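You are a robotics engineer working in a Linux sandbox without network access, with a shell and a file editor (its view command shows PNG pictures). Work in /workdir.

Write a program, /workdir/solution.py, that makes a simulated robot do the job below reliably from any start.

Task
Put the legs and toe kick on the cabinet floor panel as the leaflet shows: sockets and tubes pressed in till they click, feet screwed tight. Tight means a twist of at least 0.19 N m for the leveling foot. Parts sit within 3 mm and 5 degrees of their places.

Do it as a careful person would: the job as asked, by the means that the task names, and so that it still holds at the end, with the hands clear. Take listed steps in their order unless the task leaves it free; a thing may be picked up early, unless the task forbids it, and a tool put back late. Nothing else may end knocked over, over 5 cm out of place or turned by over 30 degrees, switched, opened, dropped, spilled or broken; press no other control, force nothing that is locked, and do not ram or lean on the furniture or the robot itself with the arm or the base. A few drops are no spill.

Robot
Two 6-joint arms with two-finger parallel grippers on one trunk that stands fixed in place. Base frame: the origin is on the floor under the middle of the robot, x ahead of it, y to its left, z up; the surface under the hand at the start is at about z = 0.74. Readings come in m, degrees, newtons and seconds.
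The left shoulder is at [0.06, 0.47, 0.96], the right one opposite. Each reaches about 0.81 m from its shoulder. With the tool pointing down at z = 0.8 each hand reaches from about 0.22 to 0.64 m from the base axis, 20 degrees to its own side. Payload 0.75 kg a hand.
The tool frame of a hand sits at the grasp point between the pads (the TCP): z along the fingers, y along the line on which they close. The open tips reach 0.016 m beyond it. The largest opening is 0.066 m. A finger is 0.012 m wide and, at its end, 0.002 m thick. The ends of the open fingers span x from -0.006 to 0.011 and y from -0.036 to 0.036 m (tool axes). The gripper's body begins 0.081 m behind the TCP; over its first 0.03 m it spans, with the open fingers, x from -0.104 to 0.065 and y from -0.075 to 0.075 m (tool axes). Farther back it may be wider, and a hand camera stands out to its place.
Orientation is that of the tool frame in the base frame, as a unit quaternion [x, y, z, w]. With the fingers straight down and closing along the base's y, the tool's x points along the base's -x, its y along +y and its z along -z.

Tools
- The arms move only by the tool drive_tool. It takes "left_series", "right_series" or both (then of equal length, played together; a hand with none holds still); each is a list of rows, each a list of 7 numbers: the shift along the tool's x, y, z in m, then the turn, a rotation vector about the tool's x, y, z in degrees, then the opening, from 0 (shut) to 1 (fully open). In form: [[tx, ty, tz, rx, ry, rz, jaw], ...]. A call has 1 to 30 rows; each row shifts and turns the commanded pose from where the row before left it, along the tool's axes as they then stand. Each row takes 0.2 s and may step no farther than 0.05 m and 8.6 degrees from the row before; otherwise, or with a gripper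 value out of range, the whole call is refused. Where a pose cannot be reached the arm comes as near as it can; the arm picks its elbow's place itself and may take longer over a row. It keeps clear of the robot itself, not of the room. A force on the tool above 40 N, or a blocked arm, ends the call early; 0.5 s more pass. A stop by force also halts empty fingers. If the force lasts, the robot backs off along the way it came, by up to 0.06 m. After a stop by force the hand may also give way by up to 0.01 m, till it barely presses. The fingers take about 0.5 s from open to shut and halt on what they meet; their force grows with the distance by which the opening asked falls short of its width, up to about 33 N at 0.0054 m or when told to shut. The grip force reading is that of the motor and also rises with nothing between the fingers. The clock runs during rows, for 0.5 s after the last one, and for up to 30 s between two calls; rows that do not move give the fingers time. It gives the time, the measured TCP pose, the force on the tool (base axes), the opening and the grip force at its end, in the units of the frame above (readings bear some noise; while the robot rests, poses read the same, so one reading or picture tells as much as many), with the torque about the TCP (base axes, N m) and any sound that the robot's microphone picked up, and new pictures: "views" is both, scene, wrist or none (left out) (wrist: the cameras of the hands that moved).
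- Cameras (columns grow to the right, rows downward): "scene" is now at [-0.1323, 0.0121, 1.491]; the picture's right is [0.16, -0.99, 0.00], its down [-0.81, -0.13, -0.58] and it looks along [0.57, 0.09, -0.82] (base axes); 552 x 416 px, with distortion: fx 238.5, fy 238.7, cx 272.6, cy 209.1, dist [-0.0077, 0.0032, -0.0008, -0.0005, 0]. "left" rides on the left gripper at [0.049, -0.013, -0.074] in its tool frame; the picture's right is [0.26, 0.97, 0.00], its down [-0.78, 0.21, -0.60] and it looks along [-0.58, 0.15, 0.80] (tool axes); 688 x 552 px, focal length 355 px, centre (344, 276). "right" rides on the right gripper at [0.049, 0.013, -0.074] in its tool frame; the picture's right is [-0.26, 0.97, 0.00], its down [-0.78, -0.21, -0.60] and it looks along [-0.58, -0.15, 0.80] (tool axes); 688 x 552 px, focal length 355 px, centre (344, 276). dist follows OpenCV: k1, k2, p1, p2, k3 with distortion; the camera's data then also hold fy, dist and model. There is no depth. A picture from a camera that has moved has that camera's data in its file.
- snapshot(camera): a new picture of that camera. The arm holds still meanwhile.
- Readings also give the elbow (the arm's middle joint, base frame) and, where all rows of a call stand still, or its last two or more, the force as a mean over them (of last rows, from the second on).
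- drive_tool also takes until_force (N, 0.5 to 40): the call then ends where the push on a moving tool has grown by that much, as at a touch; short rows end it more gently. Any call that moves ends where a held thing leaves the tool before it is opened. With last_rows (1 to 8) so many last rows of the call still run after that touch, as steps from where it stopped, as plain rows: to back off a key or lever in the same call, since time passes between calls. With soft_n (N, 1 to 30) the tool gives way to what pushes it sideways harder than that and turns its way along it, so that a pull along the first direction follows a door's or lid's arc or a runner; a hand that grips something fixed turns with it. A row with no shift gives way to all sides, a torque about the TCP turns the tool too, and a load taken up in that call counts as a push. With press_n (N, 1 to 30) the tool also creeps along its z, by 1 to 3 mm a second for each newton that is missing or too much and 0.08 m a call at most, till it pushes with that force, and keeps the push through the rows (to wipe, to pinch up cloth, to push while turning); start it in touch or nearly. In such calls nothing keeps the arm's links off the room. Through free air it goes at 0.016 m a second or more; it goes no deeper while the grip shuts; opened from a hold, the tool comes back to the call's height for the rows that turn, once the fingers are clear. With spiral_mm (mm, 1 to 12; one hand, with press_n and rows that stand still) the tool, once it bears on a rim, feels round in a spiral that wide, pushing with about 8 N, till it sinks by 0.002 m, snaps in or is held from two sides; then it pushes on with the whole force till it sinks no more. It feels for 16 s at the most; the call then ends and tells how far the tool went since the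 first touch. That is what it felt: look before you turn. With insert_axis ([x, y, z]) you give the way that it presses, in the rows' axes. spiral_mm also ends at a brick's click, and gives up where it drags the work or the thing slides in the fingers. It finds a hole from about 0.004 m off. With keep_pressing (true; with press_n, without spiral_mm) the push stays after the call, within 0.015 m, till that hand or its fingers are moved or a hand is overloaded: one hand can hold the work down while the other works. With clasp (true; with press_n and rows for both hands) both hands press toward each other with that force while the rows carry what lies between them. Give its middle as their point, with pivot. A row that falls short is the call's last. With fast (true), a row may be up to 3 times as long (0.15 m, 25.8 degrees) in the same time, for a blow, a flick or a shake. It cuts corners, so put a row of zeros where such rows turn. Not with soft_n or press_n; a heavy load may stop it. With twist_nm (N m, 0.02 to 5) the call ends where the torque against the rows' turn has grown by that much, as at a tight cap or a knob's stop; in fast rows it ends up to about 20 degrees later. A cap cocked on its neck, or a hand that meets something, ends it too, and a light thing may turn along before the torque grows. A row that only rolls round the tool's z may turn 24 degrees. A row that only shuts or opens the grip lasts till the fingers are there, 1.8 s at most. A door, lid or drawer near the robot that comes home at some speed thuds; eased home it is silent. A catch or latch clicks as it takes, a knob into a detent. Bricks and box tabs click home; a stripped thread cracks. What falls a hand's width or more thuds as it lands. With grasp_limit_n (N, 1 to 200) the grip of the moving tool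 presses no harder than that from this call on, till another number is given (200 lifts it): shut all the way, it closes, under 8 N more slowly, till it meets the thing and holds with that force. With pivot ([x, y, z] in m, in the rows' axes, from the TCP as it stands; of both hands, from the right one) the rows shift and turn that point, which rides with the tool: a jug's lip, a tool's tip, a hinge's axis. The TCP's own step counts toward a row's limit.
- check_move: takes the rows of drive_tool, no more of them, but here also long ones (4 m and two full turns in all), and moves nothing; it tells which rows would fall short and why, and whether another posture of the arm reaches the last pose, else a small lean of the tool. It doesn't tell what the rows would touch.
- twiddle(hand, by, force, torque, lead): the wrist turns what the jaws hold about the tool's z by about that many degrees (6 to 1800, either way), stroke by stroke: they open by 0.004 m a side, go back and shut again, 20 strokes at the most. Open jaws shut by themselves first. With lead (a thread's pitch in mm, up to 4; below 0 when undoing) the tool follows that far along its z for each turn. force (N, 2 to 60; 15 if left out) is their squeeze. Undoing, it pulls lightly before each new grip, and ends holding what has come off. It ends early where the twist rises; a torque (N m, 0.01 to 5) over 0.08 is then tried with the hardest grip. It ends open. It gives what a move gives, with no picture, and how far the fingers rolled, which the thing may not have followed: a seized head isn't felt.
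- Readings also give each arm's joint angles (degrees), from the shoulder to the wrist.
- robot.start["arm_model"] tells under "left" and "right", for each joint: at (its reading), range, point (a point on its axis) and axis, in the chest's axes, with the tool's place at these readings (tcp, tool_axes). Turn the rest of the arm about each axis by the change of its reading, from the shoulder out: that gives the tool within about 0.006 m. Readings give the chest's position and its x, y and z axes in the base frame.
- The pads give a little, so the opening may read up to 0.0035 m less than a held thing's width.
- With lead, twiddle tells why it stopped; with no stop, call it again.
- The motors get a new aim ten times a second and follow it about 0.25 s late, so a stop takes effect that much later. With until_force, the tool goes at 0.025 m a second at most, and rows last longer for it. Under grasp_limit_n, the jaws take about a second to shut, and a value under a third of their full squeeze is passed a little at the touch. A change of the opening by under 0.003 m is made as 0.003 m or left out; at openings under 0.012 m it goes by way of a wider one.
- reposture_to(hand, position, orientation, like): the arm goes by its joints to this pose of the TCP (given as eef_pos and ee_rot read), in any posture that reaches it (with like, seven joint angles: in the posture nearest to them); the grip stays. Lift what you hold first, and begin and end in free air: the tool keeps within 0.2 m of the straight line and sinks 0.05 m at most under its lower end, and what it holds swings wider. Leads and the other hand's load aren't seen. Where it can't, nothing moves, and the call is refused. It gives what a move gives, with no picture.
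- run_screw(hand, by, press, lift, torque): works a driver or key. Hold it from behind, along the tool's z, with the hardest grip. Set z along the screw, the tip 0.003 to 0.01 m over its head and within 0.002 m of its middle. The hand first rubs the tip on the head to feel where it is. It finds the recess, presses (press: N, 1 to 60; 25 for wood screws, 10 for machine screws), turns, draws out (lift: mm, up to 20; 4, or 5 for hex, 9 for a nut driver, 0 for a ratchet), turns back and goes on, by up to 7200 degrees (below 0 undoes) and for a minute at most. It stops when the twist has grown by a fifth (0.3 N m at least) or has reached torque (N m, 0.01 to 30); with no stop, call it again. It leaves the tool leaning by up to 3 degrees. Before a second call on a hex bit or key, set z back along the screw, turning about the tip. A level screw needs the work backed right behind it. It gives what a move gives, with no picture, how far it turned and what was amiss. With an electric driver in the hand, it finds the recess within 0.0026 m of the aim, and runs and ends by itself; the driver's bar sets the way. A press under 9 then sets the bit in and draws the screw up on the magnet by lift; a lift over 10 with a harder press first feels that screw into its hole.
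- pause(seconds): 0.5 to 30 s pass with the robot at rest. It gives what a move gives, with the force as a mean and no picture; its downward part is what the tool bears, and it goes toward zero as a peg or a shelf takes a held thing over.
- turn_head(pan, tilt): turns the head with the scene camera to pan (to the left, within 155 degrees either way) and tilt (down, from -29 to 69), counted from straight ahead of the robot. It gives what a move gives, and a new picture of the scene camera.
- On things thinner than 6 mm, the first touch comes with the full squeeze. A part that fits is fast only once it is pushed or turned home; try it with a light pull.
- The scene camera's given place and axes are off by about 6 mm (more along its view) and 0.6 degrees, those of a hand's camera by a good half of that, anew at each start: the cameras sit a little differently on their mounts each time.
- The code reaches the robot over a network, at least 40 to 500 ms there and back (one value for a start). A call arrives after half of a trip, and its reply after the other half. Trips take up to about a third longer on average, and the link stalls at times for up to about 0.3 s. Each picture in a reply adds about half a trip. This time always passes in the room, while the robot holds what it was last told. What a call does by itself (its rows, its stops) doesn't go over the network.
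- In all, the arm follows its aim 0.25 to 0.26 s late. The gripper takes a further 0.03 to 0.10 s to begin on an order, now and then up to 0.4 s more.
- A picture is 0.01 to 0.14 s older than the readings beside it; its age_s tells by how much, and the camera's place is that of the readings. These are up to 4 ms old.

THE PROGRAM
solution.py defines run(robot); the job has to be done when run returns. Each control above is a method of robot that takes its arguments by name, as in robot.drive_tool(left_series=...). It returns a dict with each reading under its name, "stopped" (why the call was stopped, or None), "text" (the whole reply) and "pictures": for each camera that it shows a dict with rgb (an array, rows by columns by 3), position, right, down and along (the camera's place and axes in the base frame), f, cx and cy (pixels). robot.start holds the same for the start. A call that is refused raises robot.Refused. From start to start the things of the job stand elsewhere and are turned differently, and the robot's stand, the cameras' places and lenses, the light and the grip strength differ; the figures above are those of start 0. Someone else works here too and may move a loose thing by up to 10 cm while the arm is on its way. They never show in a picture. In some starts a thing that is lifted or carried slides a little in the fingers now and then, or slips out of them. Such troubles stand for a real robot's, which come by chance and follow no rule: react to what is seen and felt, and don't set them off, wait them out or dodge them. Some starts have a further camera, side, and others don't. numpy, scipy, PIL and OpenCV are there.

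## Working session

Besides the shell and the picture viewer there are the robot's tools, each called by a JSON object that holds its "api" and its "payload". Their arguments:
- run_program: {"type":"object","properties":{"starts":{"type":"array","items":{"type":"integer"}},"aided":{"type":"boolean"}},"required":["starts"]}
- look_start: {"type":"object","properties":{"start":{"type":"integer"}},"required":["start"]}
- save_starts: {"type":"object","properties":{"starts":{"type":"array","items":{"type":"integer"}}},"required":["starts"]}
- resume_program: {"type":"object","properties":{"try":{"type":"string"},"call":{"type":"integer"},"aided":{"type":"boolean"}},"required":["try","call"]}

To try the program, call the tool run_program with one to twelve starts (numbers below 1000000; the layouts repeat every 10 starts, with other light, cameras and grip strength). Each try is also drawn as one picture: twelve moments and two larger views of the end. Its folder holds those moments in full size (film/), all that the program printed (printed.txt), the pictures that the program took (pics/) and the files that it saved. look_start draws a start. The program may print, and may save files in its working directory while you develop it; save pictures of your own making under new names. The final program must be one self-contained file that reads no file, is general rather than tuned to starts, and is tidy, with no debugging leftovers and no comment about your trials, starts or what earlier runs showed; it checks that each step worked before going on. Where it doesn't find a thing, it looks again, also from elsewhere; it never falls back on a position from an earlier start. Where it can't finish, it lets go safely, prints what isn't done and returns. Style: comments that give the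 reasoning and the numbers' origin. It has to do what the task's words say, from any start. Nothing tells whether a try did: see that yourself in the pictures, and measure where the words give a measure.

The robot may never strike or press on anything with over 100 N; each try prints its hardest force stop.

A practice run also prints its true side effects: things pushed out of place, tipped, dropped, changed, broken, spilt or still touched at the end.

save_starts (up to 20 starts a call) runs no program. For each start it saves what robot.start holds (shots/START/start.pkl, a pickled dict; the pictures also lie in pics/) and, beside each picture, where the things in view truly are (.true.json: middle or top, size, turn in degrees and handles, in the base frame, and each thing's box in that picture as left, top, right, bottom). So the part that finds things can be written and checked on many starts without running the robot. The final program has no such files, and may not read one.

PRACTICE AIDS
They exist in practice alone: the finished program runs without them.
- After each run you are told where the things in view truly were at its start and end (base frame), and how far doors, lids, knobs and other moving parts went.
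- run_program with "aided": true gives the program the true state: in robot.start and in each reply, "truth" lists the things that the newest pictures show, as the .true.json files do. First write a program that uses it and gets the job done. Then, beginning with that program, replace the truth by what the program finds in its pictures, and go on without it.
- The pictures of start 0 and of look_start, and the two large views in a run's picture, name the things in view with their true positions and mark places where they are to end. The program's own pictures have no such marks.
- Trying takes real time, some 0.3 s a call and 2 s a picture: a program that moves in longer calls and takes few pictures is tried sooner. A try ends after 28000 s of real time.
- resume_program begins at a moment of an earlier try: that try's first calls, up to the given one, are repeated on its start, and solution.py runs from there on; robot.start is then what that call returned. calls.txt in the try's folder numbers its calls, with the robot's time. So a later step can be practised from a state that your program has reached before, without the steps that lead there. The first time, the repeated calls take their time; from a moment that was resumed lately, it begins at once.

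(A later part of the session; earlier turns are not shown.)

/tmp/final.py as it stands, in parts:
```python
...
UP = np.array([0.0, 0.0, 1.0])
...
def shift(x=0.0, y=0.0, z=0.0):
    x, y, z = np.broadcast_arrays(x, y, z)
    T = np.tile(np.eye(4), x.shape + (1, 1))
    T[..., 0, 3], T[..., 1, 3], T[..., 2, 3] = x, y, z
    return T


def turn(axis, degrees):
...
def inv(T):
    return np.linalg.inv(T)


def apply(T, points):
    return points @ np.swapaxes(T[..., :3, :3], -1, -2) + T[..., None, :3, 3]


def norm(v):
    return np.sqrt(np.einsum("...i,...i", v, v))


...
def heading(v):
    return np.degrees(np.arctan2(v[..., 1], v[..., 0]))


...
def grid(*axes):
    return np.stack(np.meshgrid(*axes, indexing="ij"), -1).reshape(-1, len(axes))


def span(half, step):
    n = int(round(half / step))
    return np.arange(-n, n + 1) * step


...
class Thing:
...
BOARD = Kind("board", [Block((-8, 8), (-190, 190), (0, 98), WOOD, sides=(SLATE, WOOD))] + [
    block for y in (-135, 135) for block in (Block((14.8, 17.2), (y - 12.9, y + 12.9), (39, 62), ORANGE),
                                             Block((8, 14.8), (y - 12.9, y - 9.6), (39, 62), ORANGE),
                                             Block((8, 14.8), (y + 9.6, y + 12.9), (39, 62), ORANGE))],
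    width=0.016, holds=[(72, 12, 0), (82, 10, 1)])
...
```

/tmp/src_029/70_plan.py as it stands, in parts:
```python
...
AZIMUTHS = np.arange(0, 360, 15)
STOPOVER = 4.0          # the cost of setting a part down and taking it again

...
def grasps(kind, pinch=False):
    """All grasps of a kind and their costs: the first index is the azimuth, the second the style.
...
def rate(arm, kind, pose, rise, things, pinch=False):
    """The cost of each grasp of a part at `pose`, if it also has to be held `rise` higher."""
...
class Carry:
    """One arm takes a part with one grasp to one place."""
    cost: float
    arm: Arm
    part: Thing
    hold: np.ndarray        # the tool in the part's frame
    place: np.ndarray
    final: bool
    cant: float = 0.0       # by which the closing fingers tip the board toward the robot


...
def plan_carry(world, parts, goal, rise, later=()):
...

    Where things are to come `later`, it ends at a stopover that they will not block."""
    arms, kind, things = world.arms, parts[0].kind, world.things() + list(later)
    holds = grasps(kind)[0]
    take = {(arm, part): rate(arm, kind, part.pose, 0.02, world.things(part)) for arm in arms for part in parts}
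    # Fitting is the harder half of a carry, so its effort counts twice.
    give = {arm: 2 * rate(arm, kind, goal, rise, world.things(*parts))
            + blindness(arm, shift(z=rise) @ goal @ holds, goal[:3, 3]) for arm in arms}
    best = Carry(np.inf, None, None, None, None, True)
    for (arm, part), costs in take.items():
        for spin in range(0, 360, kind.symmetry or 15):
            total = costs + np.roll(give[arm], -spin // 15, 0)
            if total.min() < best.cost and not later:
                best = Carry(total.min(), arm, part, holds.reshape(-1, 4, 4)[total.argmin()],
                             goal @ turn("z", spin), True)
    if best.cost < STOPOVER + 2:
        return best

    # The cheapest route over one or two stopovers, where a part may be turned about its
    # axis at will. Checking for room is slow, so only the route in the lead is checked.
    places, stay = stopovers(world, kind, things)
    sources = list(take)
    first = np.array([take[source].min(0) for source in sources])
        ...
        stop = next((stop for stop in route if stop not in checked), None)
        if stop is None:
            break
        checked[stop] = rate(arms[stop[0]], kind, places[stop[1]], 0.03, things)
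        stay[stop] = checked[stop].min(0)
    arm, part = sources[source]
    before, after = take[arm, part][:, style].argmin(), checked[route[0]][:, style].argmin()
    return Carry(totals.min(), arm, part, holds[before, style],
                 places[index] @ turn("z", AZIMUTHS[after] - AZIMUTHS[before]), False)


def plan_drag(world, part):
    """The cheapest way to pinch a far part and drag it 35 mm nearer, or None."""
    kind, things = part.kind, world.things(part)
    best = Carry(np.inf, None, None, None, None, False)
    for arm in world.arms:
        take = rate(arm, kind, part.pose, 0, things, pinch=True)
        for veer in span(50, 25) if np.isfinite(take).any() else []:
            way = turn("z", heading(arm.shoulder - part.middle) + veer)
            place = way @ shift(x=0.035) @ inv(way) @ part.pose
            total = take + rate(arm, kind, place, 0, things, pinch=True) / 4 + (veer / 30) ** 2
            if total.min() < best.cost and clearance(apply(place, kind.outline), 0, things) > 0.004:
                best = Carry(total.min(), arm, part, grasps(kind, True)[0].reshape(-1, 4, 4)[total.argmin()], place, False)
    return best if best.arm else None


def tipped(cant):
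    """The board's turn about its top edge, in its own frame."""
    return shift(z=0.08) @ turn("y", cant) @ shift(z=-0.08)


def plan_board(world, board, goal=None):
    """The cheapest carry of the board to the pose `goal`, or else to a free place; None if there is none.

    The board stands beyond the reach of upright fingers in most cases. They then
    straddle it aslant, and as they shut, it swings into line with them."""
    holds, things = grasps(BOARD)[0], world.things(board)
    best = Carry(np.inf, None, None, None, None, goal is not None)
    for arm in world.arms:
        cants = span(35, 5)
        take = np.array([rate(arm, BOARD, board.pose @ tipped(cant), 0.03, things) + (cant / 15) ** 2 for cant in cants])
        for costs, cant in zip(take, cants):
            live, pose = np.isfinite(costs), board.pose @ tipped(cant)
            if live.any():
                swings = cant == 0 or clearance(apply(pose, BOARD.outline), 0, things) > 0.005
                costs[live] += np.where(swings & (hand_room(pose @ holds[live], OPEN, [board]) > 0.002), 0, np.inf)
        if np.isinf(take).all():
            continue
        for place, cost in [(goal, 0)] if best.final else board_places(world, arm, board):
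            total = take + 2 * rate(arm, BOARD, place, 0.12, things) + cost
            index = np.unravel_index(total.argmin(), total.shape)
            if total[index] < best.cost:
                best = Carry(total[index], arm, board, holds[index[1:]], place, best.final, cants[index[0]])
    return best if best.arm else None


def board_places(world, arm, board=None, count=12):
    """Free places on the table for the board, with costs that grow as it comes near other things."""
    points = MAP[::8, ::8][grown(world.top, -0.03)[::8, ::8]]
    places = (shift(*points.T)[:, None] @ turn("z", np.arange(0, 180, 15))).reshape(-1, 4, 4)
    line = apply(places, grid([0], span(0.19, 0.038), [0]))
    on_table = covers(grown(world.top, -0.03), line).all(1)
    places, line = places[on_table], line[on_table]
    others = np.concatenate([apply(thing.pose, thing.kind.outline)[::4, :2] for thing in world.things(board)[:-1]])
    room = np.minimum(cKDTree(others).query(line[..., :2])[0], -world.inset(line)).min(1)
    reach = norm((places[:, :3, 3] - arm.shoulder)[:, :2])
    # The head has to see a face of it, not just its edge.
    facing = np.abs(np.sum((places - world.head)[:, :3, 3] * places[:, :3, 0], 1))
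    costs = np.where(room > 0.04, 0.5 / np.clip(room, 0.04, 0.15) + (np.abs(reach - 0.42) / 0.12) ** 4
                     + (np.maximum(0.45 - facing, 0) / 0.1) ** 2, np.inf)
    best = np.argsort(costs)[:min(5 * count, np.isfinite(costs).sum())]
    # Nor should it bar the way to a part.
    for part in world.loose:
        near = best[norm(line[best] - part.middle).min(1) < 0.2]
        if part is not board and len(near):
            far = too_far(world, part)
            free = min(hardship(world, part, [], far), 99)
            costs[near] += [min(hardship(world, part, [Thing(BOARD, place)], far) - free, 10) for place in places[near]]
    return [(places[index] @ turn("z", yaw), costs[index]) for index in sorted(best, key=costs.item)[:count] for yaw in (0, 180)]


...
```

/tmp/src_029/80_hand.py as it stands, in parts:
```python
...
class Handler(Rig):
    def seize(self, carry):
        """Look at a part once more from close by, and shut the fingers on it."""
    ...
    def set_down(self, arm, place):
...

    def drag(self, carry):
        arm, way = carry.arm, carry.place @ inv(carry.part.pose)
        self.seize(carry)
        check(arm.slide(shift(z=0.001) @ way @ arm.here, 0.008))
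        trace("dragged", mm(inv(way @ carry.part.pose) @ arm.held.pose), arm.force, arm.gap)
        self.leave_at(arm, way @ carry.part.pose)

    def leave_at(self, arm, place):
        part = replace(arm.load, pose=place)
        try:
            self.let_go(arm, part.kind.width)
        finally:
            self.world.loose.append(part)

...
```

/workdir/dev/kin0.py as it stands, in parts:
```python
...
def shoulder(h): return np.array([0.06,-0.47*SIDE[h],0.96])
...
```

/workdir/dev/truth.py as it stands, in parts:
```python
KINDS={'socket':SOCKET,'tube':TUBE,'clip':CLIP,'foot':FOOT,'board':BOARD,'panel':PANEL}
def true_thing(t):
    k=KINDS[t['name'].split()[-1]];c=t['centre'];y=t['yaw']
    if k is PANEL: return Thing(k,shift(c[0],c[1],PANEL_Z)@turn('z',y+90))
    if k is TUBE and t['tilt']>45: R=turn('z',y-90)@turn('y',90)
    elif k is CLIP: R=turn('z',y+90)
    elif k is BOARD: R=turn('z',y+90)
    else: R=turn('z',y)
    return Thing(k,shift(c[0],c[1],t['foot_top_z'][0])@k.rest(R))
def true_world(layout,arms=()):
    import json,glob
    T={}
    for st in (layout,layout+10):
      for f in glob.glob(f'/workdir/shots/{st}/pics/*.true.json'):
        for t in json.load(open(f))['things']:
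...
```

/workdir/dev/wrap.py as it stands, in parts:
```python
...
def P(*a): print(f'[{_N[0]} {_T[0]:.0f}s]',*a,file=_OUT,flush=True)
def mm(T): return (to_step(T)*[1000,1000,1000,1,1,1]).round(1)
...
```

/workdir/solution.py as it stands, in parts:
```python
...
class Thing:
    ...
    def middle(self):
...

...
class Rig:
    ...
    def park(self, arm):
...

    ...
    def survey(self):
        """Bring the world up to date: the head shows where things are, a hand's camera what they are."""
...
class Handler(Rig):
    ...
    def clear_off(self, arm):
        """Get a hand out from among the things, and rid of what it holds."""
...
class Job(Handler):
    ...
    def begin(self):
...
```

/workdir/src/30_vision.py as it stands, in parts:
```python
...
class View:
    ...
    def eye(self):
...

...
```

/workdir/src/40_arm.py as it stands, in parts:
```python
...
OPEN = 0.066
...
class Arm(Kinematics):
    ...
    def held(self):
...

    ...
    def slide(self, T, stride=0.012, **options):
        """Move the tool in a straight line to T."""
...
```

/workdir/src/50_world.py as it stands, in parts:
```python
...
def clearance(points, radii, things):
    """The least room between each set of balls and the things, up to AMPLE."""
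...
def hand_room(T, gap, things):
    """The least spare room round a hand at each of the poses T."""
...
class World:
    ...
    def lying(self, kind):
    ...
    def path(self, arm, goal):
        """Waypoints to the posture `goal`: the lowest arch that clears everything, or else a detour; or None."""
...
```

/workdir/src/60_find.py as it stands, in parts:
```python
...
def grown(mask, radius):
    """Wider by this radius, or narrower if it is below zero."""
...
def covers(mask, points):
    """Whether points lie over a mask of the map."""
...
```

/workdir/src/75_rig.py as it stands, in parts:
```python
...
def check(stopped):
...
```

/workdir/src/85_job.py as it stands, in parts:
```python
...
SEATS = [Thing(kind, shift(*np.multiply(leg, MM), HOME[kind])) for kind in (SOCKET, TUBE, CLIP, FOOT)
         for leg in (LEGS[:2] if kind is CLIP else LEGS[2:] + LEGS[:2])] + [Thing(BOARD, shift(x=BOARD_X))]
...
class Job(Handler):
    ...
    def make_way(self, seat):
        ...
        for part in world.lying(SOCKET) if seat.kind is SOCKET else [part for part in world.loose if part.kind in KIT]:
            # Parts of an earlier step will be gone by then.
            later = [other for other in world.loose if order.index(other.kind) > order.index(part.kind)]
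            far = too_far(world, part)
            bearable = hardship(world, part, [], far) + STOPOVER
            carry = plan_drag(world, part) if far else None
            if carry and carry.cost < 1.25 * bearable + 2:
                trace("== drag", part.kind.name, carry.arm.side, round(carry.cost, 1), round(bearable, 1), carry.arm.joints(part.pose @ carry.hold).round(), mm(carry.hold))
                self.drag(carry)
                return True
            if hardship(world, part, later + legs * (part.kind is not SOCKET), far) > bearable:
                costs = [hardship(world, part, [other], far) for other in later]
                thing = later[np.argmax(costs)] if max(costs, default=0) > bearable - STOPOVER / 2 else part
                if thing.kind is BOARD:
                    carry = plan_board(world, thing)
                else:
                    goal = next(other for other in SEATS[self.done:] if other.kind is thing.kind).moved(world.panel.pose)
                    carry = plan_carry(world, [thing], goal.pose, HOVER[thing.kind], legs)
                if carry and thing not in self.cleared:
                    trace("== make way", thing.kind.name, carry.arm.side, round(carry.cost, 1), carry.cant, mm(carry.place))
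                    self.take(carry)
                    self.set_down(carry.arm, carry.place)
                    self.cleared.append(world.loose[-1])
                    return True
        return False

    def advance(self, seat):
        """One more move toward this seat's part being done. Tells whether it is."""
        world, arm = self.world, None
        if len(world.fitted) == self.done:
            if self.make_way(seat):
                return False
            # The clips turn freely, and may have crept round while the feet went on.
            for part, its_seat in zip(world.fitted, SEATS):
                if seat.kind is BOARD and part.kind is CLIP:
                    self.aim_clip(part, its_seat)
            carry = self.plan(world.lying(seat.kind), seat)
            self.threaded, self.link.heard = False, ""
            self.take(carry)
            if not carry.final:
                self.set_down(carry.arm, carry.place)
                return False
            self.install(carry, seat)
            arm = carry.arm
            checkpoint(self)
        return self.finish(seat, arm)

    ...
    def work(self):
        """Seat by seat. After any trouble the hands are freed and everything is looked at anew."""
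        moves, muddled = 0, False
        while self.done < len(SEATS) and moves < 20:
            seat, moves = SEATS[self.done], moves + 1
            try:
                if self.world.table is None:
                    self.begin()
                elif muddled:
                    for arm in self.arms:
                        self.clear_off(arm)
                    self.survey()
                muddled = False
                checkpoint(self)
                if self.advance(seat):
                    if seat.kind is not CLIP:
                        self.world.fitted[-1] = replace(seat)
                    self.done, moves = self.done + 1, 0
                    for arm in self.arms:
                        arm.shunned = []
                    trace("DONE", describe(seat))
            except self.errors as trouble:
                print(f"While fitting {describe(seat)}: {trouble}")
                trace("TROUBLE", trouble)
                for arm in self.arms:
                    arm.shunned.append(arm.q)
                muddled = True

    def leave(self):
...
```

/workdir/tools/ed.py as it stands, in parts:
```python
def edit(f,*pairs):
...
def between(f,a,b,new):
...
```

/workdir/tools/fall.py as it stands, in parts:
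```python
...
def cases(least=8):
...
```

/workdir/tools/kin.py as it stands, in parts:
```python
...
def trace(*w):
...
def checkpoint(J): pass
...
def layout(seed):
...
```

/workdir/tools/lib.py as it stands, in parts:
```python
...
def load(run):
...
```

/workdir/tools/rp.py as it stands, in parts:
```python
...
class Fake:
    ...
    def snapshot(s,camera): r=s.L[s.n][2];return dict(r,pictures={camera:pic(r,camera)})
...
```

```bash
cd /workdir && python3 - <<'EOF'
import sys;sys.path.insert(0,'tools')
from ed import *
f='src/70_plan.py'
edit(f,('''    cost: float
    arm: Arm
    part: Thing
    hold: np.ndarray        # the tool in the part's frame
    place: np.ndarray
    final: bool
    cant: float = 0.0       # by which the closing fingers tip the board toward the robot
''','''    cost: float = np.inf
    arm: Arm = None
    part: Thing = None
    hold: np.ndarray = None     # the tool in the part's frame
    place: np.ndarray = None
    final: bool = False         # whether that place is its seat
    dragged: bool = False       # whether it stays on the table all the way
    cant: float = 0.0           # by which the closing fingers tip the board toward the robot
'''),
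("    best = Carry(np.inf, None, None, None, None, True)\n","    best = Carry()\n"),
("    best = Carry(np.inf, None, None, None, None, False)\n","    best = Carry()\n"),
("goal @ turn(\"z\", spin), True)","goal @ turn(\"z\", spin), final=True)"),
("AZIMUTHS[after] - AZIMUTHS[before]), False)","AZIMUTHS[after] - AZIMUTHS[before]))"),
("                best = Carry(total.min(), arm, part, grasps(kind, True)[0].reshape(-1, 4, 4)[total.argmin()], place, False)",
 "                hold = grasps(kind, True)[0].reshape(-1, 4, 4)[total.argmin()]\n                best = Carry(total.min(), arm, part, hold, place, dragged=True)"),
("STOPOVER = 4.0 ","CANTS = span(35, 5)\nSTOPOVER = 4.0 "))
between(f,"def plan_board(world","def board_places(",'''def rate_board(arm, board, things):
    """The cost of each grasp of the board, at each of CANTS.

    The board stands beyond the reach of upright fingers in most cases. They then
    straddle it aslant, and as they shut, it swings into line with them."""
    rates = []
    for cant in CANTS:
        pose = board.pose @ tipped(cant)
        costs = rate(arm, BOARD, pose, 0.03, things) + (cant / 15) ** 2
        live = np.isfinite(costs)
        if live.any():
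            swings = cant == 0 or clearance(apply(pose, BOARD.outline), 0, things) > 0.005
            costs[live] += np.where(swings & (hand_room(pose @ grasps(BOARD)[0][live], OPEN, [board]) > 0.002), 0, np.inf)
        rates.append(costs)
    return np.array(rates)


def plan_board(world, board, goal=None):
    """The cheapest carry of the board to the pose `goal`, or without one to a free place. Failing that, a drag; or None."""
    best, things = Carry(), world.things(board)
    for arm in world.arms:
        take = rate_board(arm, board, things)
        if np.isinf(take).all():
            continue
        for place, cost in board_places(world, arm, board) if goal is None else [(goal, 0)]:
            total = take + 2 * rate(arm, BOARD, place, 0.12, things) + cost
            index = np.unravel_index(total.argmin(), total.shape)
            if total[index] < best.cost:
                best = Carry(total[index], arm, board, grasps(BOARD)[0][index[1:]], place, goal is not None, cant=CANTS[index[0]])
    return best if best.arm else plan_board_drag(world, board, goal)


def plan_board_drag(world, board, goal):
    """The cheapest way to take the board near an end, and drag it lengthwise to where it can be lifted; or None."""
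    best, things, holds = Carry(), world.things(board), grasps(BOARD)[0]
    give = {arm: 0 if goal is None else rate(arm, BOARD, goal, 0.12, things) for arm in world.arms}
    for way in span(0.21, 0.03):
        there = replace(board, pose=board.pose @ shift(y=way))
        points = apply(there.pose, BOARD.outline)
        if not way or clearance(points + 0.006 * UP, 0, things) < 0.005 or not covers(world.top, points).all():
            continue
        later = min((rate_board(arm, there, things) + give[arm]).min() for arm in world.arms) + abs(way) / 0.06
        # The fingers go on either side of a pocket.
        for side, along in grid([0, 1], [-0.17, -0.09, 0.09, 0.17]) if later < best.cost else []:
            arm, aside = world.arms[int(side)], shift(y=along)
            total = later + sum(rate(arm, BOARD, pose @ aside, 0, things) for pose in (board.pose, there.pose))
            total += np.where(hand_room(aside @ holds, BOARD.width + 0.016, [Thing(BOARD, np.eye(4))]) > 0.002, 0, np.inf)
            if total.min() < best.cost:
                best = Carry(total.min(), arm, board, aside @ holds.reshape(-1, 4, 4)[total.argmin()], there.pose, dragged=True)
    return best if best.arm else None


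''')
edit('src/80_hand.py',('''    def drag(self, carry):
        arm, way = carry.arm, carry.place @ inv(carry.part.pose)
        self.seize(carry)
        check(arm.slide(shift(z=0.001) @ way @ arm.here, 0.008))
        trace("dragged", mm(inv(way @ carry.part.pose) @ arm.held.pose), arm.force, arm.gap)
        self.leave_at(arm, way @ carry.part.pose)
''','''    def relocate(self, carry):
        """Bring a loose part to another place on the table."""
        arm, way = carry.arm, carry.place @ inv(carry.part.pose)
        if carry.dragged:
            self.seize(carry)
            check(arm.slide(shift(z=0.001) @ way @ arm.here, 0.008))
            trace("dragged", mm(inv(way @ carry.part.pose) @ arm.held.pose), arm.force, arm.gap)
            self.leave_at(arm, way @ carry.part.pose)
        else:
            self.take(carry)
            self.set_down(arm, carry.place)
'''))
edit('src/85_job.py',("                self.drag(carry)\n","                self.relocate(carry)\n"),
('''                    self.take(carry)
                    self.set_down(carry.arm, carry.place)
                    self.cleared.append(world.loose[-1])
''','''                    self.relocate(carry)
                    if not carry.dragged:
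                        self.cleared.append(world.loose[-1])
'''),
('''            self.threaded, self.link.heard = False, ""
            self.take(carry)
            if not carry.final:
                self.set_down(carry.arm, carry.place)
                return False
''','''            self.threaded, self.link.heard = False, ""
            if not carry.final:
                self.relocate(carry)
                return False
            self.take(carry)
'''),
('carry.cant, mm(carry.place))','carry.cant, carry.dragged, mm(carry.place))'))
EOF
for s in 5 6 35; do python3 tools/kin.py $s $((s+1)) v 2>&1 | grep -E "make way|board|^[0-9]" | cut -c1-200; done; awk 'NF>5' /tmp/k1.txt | grep -v -E "^[0-9]+ OK n [0-9]+ [0-9]+s( [0-9]+:dim-[a-z]+0@[a-z_<]*examine)+$" | cut -c1-250; wc -l /tmp/k1.txt
```

```text
   == make way board right 6.8 0.0 True [606.1 -96.7 740.    0.    0.   -3.5]
   == make way board right 7.6 -20 False [ 516. -528.  740.   -0.   -0.  -90.]
   == the board right 1.9 True 5 tilts 20.0 20.0
   DONE the board
5 OK n 21 23s 0:dim-panel0@sight_assembly<sight_part<examine 0:dim-socket0@sight_part<examine
   == make way board left 8.7 0.0 True [635.1  90.8 740.    0.    0.   14.4]
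   == make way board left 11.3 -25 False [ 420.  624.  740.   -0.   -0. -150.]
   == the board left 0.3 True 0 tilts 0.0 0.0
   DONE the board
6 OK n 22 24s 4:dim-tube0@sight_part<examine
   == make way board right 4.6 0.0 True [ 604.4 -130.7  740.     0.     0.   -15. ]
   == make way board right 6.3 -10 False [ 516. -528.  740.   -0.   -0.  -90.]
   == the board right 0.4 True 0 tilts 10.0 10.0
   DONE the board
35 OK n 23 20s
11 /tmp/k1.txt
```

```bash
cd /workdir && pkill -f tools/kin.py; cat > tools/ks.sh <<'EOF'
#!/bin/bash
cat "$@" | sed -E 's/ [0-9]+:dim-[a-z]+[0-9]+@[a-z_<]*examine//g' | awk 'NF>5 || $2!="OK"' | cut -c1-240; cat "$@" | wc -l
EOF
chmod +x tools/ks.sh; (python3 tools/kin.py 100 200 > /tmp/k1.txt 2>&1 &) ; python3 tools/kin.py 200 300 > /tmp/k2.txt 2>&1; sleep 60; tools/ks.sh /tmp/k1.txt /tmp/k2.txt
```

```text
Still running in the background as job /tmp/bash_jobs.1000/d4e457506443 (pid 4233).
```

```bash
cd /workdir; pgrep -fa tools/kin.py | cut -c1-100; tools/ks.sh /tmp/k1.txt /tmp/k2.txt
```

```text
125 FAIL14 n 19 39s 14:no hand can bring the board
185 FAIL3 n 4 22s 3:no hand can bring the socket at the front left
196 FAIL14 n 20 16s 14:no hand can bring the board
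202 OK n 23 18s 6:the tube has slid too far in the fingers
215 FAIL14 n 21 31s 14:no hand can bring the board
262 FAIL14 n 17 37s 14:no hand can bring the board
276 FAIL14 n 19 56s 14:no hand can bring the board
292 FAIL14 n 17 25s 14:no hand can bring the board
200
```

```bash
cd /workdir && run(){ python3 tools/kin.py $1 $(($1+1)) v 2>&1 | grep -E "make way|drag|== the board" | cut -c1-120 | sed "s/^/$1/"; cp /tmp/m.png /tmp/m$1.png; }; for s in 125 185 196 215 262 276 292; do run $s; done; python3 -c "
import cv2,numpy as np
I=[cv2.putText(cv2.resize(cv2.erode(cv2.imread(f'/tmp/m{s}.png'),np.ones((2,2))),None,fx=.5,fy=.5,interpolation=cv2.INTER_AREA),str(s),(10,300),0,1,(0,0,0),2) for s in(125,185,196,215,262,276,292,292)]
cv2.imwrite('/tmp/m.png',np.vstack([np.hstack(I[i:i+2]) for i in range(0,8,2)]))"
```

```text
185   == make way board left 28.4 15 False [548. 144. 740.   0.   0. 180.]
```

View /tmp/m.png

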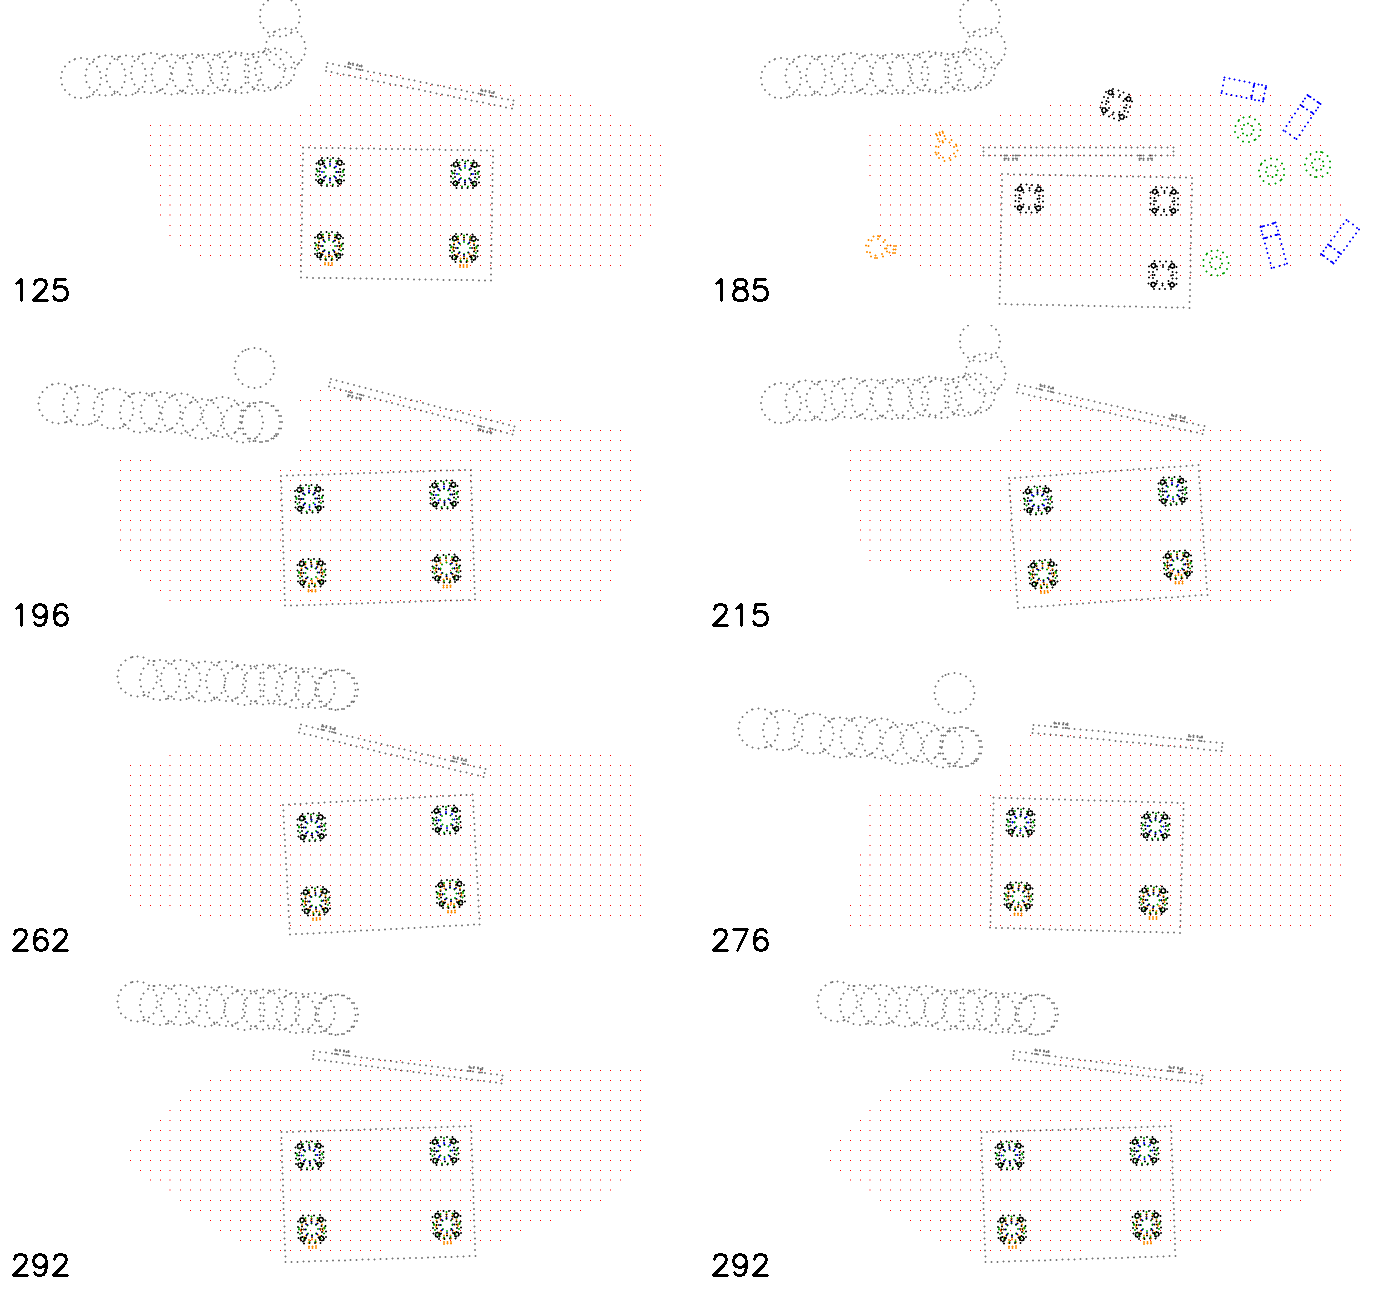

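```bash
cd /workdir && cat > /tmp/a.py <<'EOF'
import sys;seeds=list(map(int,sys.argv[1:]));sys.argv=['x'];__name__='x';exec(open('tools/kin.py').read())
for seed in seeds:
    JJ=J=layout(seed);W=J.world;b=W.lying(BOARD)[0];W.loose=[b];W.fitted=[replace(s) for s in SEATS[:14]];things=W.things(b);holds=grasps(BOARD)[0];goal=W.panel.pose@SEATS[14].pose
    print(seed,b.pose[:2,3],heading(b.pose[:3,0]).round(),'d',[round(norm((b.middle-a.shoulder)[:2]),3) for a in W.arms],'give',[round(rate(a,BOARD,goal,.12,things).min(),1) for a in W.arms])
    for arm in W.arms:
        print('  ',arm.side,'ends',[round(float(rate(arm,BOARD,b.pose@shift(y=y),0,things).min()),1) for y in(-.17,-.09,.09,.17)],'canted',[round(float(rate_board(arm,replace(b,pose=b.pose@shift(y=y)),things).min()),1) for y in(-.21,-.17,-.09,0,.09,.17,.21)])
EOF
python3 /tmp/a.py 125 196 215 262 276 292 | sed 's/np.float64//g'
```

```text
125 [0.6789 0.061 ] -11.0 d [(0.746), (0.818)] give [(0.0), (0.4)]
   left ends [inf, inf, inf, inf] canted [inf, inf, inf, inf, inf, inf, inf]
   right ends [inf, inf, inf, inf] canted [2.0, 3.7, 12.3, inf, inf, inf, inf]
196 [0.6872 0.0569] 165.0 d [(0.747), (0.817)] give [(0.0), (1.2)]
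   left ends [inf, inf, inf, inf] canted [inf, inf, inf, inf, inf, inf, inf]
   right ends [inf, inf, inf, inf] canted [inf, inf, inf, inf, inf, 4.1, 2.3]
215 [0.6819 0.0789] -13.0 d [(0.739), (0.832)] give [(0.0), (0.2)]
   left ends [inf, inf, inf, inf] canted [inf, inf, inf, inf, inf, inf, inf]
   right ends [inf, inf, inf, inf] canted [2.3, 4.1, inf, inf, inf, inf, inf]
262 [0.6489 0.1161] -14.0 d [(0.691), (0.833)] give [(0.0), (1.0)]
   left ends [inf, inf, inf, inf] canted [inf, inf, 10.4, inf, inf, inf, inf]
   right ends [inf, inf, inf, inf] canted [2.7, 4.7, inf, inf, inf, inf, inf]
276 [0.6746 0.0455] -5.0 d [(0.751), (0.805)] give [(0.0), (0.8)]
   left ends [inf, inf, inf, inf] canted [inf, inf, inf, inf, 9.1, inf, inf]
   right ends [inf, inf, inf, inf] canted [3.4, 5.2, 12.9, inf, inf, inf, inf]
292 [0.666  0.0846] -7.0 d [(0.722), (0.824)] give [(0.0), (1.0)]
   left ends [inf, inf, inf, inf] canted [inf, inf, inf, inf, inf, inf, inf]
   right ends [inf, inf, inf, inf] canted [4.3, 6.4, inf, inf, inf, inf, inf]
```

```bash
cd /workdir && grep -h -E "== (the board|make way board)" runs/0{28,30}_*/out.txt | awk '{print $(NF>12?8:8),$9,$10}' | sort | uniq -c | sort -k1,1nr | awk '{printf "%s; ", $0}' | sed 's/  */ /g' | cut -c1-900; echo; grep -H -E "== the board" runs/0{28,30}_*/out.txt | awk '{print substr($1,15,2),$6,$9,$11}' | tr '\n' ';'; echo; cat > /tmp/a.py <<'EOF'
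import sys;seeds=list(map(int,sys.argv[1:]));sys.argv=['x'];__name__='x';exec(open('tools/kin.py').read())
CANTS=span(60,5)
for seed in seeds:
    JJ=J=layout(seed);W=J.world;b=W.lying(BOARD)[0];W.loose=[b];W.fitted=[replace(s) for s in SEATS[:14]];things=W.things(b)
    for arm in W.arms:
        r=rate_board(arm,b,things).min((1,2));np.isfinite(r).any() and print(seed,arm.side,*['%d:%.1f'%(c,x) for c,x in zip(CANTS,r) if np.isfinite(x)])
EOF
python3 /tmp/a.py 35 125 196 215 262 276 292 | sed 's/np.float64//g'
```

```text
 7 True 0 tilts; 4 True -20 tilts; 2 True -5 tilts; 2 True 25 tilts; 2 True 30 tilts; 1 10.1 -10 [356.; 1 10.1 -10 [420.; 1 10.7 0 [292.; 1 5.2 -5 [420.; 1 6.5 -5 [452.; 1 7.6 0 [; 1 8.7 0 [452.; 1 9.6 0 [452.; 1 True -25 tilts; 1 True -30 tilts; 

61 left -20 10.0;62 left -5 10.0;63 left -20 10.0;64 left 25 10.0;65 left 0 0.0;66 left 30 20.0;67 left -25 20.0;68 left 0 0.0;69 left 0 0.0;80 left 0 0.0;81 left -20 10.0;82 left -5 10.0;83 left -20 10.0;84 left 25 10.0;85 left 0 0.0;86 left 30 20.0;87 left -30 20.0;88 left 0 0.0;89 left 0 0.0;
35 left -55:19.8 -50:16.5 -45:14.2 -40:14.6
125 left -55:19.5 -50:16.5 -45:14.3 -40:15.8
196 left 50:19.4 55:20.2
215 left -55:19.2 -50:15.8 -45:13.7 -40:12.4
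276 left -55:21.5 -50:17.2 -45:16.5
```

```bash
cd /workdir && python3 - <<'EOF'
import sys;sys.path.insert(0,'tools')
from ed import *
f='src/70_plan.py'
between(f,"def plan_board_drag(","def board_places(",'''def plan_board_drag(world, board, goal):
    """The cheapest way to take the board by an end, and drag it to where its middle can be reached; or None.

    The fingers go 25 mm from the end, beyond the pocket, and stand upright again before they open."""
    best, things = Carry(), world.things(board)
    for arm in world.arms:
        toward = np.sign(apply(inv(board.pose), arm.shoulder[None])[0])
        end = shift(y=0.165 * toward[1])
        take = rate_board(arm, board, things, end)
        give = 0 if goal is None else rate(arm, BOARD, goal, 0.12, things)
        for way in grid([0, 0.03, 0.06], np.arange(0.03, 0.25, 0.03), [0]) * toward if np.isfinite(take).any() else []:
            there = replace(board, pose=board.pose @ shift(*way))
            swept = apply(board.pose @ shift(*np.outer(way, [0.33, 0.67, 1])), BOARD.outline).reshape(-1, 3)
            if clearance(swept + 0.01 * UP, 0, things) > 0.009 and covers(grown(world.top, -0.02), swept).all():
                total = take + rate(arm, BOARD, there.pose @ end, 0, things) + way[0] * toward[0] / 0.03
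                total += (rate_board(arm, there, things) + give).min() if total.min() < best.cost else 0
                index = np.unravel_index(total.argmin(), total.shape)
                if total[index] < best.cost:
                    best = Carry(total[index], arm, board, end @ grasps(BOARD)[0][index[1:]], there.pose,
                                 dragged=True, cant=CANTS[index[0]])
    return best if best.arm else None


''')
edit(f,('''def rate_board(arm, board, things):
    """The cost of each grasp of the board, at each of CANTS.
''','''def rate_board(arm, board, things, aside=np.eye(4)):
    """The cost of each grasp of the board at each of CANTS, at its middle or `aside` from it.
'''),
("rate(arm, BOARD, pose, 0.03, things) + (cant","rate(arm, BOARD, pose @ aside, 0.03, things) + (cant"),
("""            costs[live] += np.where(swings & (hand_room(pose @ grasps(BOARD)[0][live], OPEN, [board]) > 0.002), 0, np.inf)
""","""            straddles = hand_room(pose @ aside @ grasps(BOARD)[0][live], OPEN, [board]) > 0.002
            costs[live] += np.where(swings & straddles, 0, np.inf)
"""))
edit('src/80_hand.py',('''            check(arm.slide(shift(z=0.001) @ way @ arm.here, 0.008))
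            trace("dragged", mm(inv(way @ carry.part.pose) @ arm.held.pose), arm.force, arm.gap)
            self.leave_at(arm, way @ carry.part.pose)
''','''            place = way @ carry.part.pose       # the part has been seen more closely since the plan
            check(arm.slide(shift(z=0.001) @ place @ inv(arm.load.pose), 0.008))
            trace("dragged", mm(inv(place) @ arm.held.pose), arm.force, arm.gap)
            self.leave_at(arm, place)
'''))
EOF
cat > /tmp/r.sh <<'EOF'
for s in "$@"; do python3 tools/kin.py $s $((s+1)) v 2>&1 | grep -E "make way board|== the board|^[0-9]" | sed -E 's/ [0-9]+:dim-[a-z]+[0-9]+@[a-z_<]*examine//g' | cut -c1-150; done
EOF
bash /tmp/r.sh 5 6 35 125 196 > /tmp/o1.txt & bash /tmp/r.sh 215 262 276 292; wait; cat /tmp/o1.txt
```

```text
   == the board right 6.8 False -15 tilts 30.0 30.0
   == the board right 2.1 True -10 tilts 20.0 20.0
215 OK n 22 16s
   == the board right 9.8 False -20 tilts 30.0 30.0
   == the board right 6.0 True -5 tilts 30.0 30.0
262 OK n 18 10s
   == the board right 11.3 False -20 tilts 30.0 30.0
   == the board right 5.9 True -5 tilts 30.0 30.0
276 OK n 20 13s
   == the board right 14.2 False -20 tilts 30.0 30.0
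   == the board right 6.2 True -5 tilts 30.0 30.0
292 OK n 18 11s
   == make way board right 2.8 -10 True [ 572.5 -154.7  740.     0.     0.    -3.5]
   == make way board right 5.0 -5 False [ 516. -528.  740.   -0.   -0.  -90.]
   == the board right 1.9 True 5 tilts 20.0 20.0
5 OK n 21 16s
   == make way board left 4.5 -10 True [598.6 112.4 740.    0.    0.   14.4]
   == make way board left 7.5 -10 False [ 420.  624.  740.   -0.   -0. -150.]
   == the board left 0.3 True 0 tilts 0.0 0.0
6 OK n 22 16s
   == make way board right 1.4 -10 True [ 581.1 -217.7  740.     0.     0.   -15. ]
   == make way board right 4.8 -5 False [ 516. -528.  740.   -0.   -0.  -90.]
   == the board right 0.4 True 0 tilts 10.0 10.0
35 OK n 23 16s
   == the board right 5.9 False -15 tilts 30.0 30.0
   == the board right 1.9 True -10 tilts 20.0 20.0
125 OK n 20 12s
196 FAIL14 n 20 18s 14:no hand can bring the board
```

```bash
cd /workdir && cat > /tmp/a.py <<'EOF'
import sys;seeds=list(map(int,sys.argv[1:]));sys.argv=['x'];__name__='x';exec(open('tools/kin.py').read())
for seed in seeds:
    JJ=J=layout(seed);W=J.world;b=W.lying(BOARD)[0];W.loose=[b];W.fitted=[replace(s) for s in SEATS[:14]];things=W.things(b);goal=W.panel.pose@SEATS[14].pose;arm=W.arms[1]
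    for y in(.15,.165,.175,.18):
        r=rate_board(arm,b,things,shift(y=y));print(y,*['%d:%.1f'%(c,x) for c,x in zip(CANTS,r.min((1,2))) if np.isfinite(x)])
    give=rate(arm,BOARD,goal,.12,things)
    for w in(.12,.18,.24):
        th=replace(b,pose=b.pose@shift(.03,w));r=rate_board(arm,th,things);print(w,r.min(),(r+give).min(),rate(arm,BOARD,th.pose@shift(y=.165),0,things).min())
EOF
python3 /tmp/a.py 196 | sed 's/np.float64//g'
```

```text
0.15 15:5.6 20:4.9 25:5.3 30:6.9 35:8.7
0.165 10:5.1 15:3.9 20:4.0 25:4.7 30:5.8 35:7.5
0.175 10:3.7 15:3.2 20:3.6 25:4.4 30:5.7 35:7.2
0.18 5:5.0 10:3.3 15:3.0 20:3.4 25:4.3 30:5.6 35:7.1
0.12 5.511754224340121 inf 0.2685705719869202
0.18 2.261037334777471 inf 0.0660452946938713
0.24 0.622935757824228 inf 0.0804908716487593
```

```bash
cd /workdir && python3 - <<'EOF'
import sys;sys.path.insert(0,'tools')
from ed import *
f='src/70_plan.py'
between(f,"def plan_board(world","def plan_board_drag(",'''def plan_board(world, board, goal=None):
    """The cheapest carry of the board to the pose `goal`; else one to a free place; else a drag; or None."""
    def onward(place):
        """The cost of getting from a free place to the goal."""
        return min((rate_board(arm, replace(board, pose=place), things) + rate(arm, BOARD, goal, 0.12, things)).min()
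                   for arm in world.arms)

    best, things = Carry(), world.things(board)
    takes = {arm: rate_board(arm, board, things) for arm in world.arms}
    for final in [False] if goal is None else [True, False]:
        for arm in [arm for arm in world.arms if np.isfinite(takes[arm]).any()]:
            for place, cost in [(goal, 0)] if final else board_places(world, arm, board):
                total = takes[arm] + 2 * rate(arm, BOARD, place, 0.12, things) + cost
                if goal is not None and not final and total.min() < best.cost:
                    total += onward(place)
                index = np.unravel_index(total.argmin(), total.shape)
                if total[index] < best.cost:
                    best = Carry(total[index], arm, board, grasps(BOARD)[0][index[1:]], place, final, cant=CANTS[index[0]])
        if best.arm:
            return best
    return plan_board_drag(world, board)


''')
edit(f,("def plan_board_drag(world, board, goal):","def plan_board_drag(world, board):"),
("        give = 0 if goal is None else rate(arm, BOARD, goal, 0.12, things)\n",""),
("                total += (rate_board(arm, there, things) + give).min() if total.min() < best.cost else 0\n",
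 "                if total.min() < best.cost:\n                    total += rate_board(arm, there, things).min()\n"))
edit('src/85_job.py',("                muddled = True\n","                muddled, self.cleared = True, []\n"))
EOF
bash /tmp/r.sh 196 185 125 35 > /tmp/o1.txt & bash /tmp/r.sh 215 262 276 292 202; wait; cat /tmp/o1.txt
```

```text
   == the board right 6.4 False -15 tilts 30.0 30.0
   == the board right 2.1 True -10 tilts 20.0 20.0
215 OK n 22 13s
   == the board right 7.1 False -20 tilts 30.0 30.0
   == the board right 6.0 True -5 tilts 30.0 30.0
262 OK n 18 10s
   == the board right 8.4 False -20 tilts 30.0 30.0
   == the board right 5.9 True -5 tilts 30.0 30.0
276 OK n 20 12s
   == the board right 11.3 False -20 tilts 30.0 30.0
   == the board right 6.2 True -5 tilts 30.0 30.0
292 OK n 18 10s
   == make way board left 2.6 -10 True [593.2 291.5 740.    0.    0.   -1.8]
   == make way board left 3.9 -5 False [452. 688. 740.   0.   0. 105.]
   == the board left 0.1 True 0 tilts 0.0 0.0
202 OK n 25 15s 6:the tube has slid too far in the fingers
   == the board right 6.3 False 15 tilts 30.0 30.0
   == the board right 10.3 False 10 tilts 20.0 20.0
   == the board right 6.8 True 5 tilts 30.0 30.0
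196 OK n 22 15s
   == make way board left 28.4 15 False [548. 144. 740.   0.   0. 180.]
   == make way board left 7.1 5 False [484. 560. 740.   0.   0. -15.]
   == the board left 0.4 True 0 tilts 0.0 0.0
185 OK n 22 24s 3:no hand can bring the socket at the front left
   == the board right 5.5 False -15 tilts 30.0 30.0
   == the board right 1.9 True -10 tilts 20.0 20.0
125 OK n 20 12s
   == make way board right 1.4 -10 True [ 581.1 -217.7  740.     0.     0.   -15. ]
   == make way board right 4.8 -5 False [ 516. -528.  740.   -0.   -0.  -90.]
   == the board right 0.4 True 0 tilts 10.0 10.0
35 OK n 23 16s
```

```bash
cd /workdir && cat > dev/t_drag.py <<'EOF'
def run(robot):
    global CANTS
    J=Job(robot);J.begin();W=J.world;checkpoint(J)
    def tell(tag):
        for a in J.arms: J.park(a)
        T=robot.snapshot(camera='scene')['truth'];T=T['things'] if isinstance(T,dict) else T;b=W.lying(BOARD)
        P('TRUE',tag,[(t['centre'],t['yaw'],t['tilt']) for t in T if 'board' in t['name']],[(x.middle.round(3),heading(x.pose[:3,0]).round()-90) for x in b])
    tell('before')
    for cants in ([-25,-20,20,25],[-15,15]):
        CANTS=np.array(cants);c=plan_board_drag(W,W.lying(BOARD)[0]);CANTS=span(35,5)
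        if not c: P('no drag');continue
        P('== drag',c.arm.side,round(c.cost,1),c.cant,mm(inv(c.part.pose)@c.place),mm(c.hold))
        try: J.relocate(c)
        except Trouble as e: P('TROUBLE',e);[J.clear_off(a) for a in J.arms]
        tell('after');J.survey()
EOF
cat src/[0-9]*.py dev/truth.py dev/t_drag.py dev/wrap.py > solution.py; python3 -m py_compile solution.py
```

```text
(no output)
```

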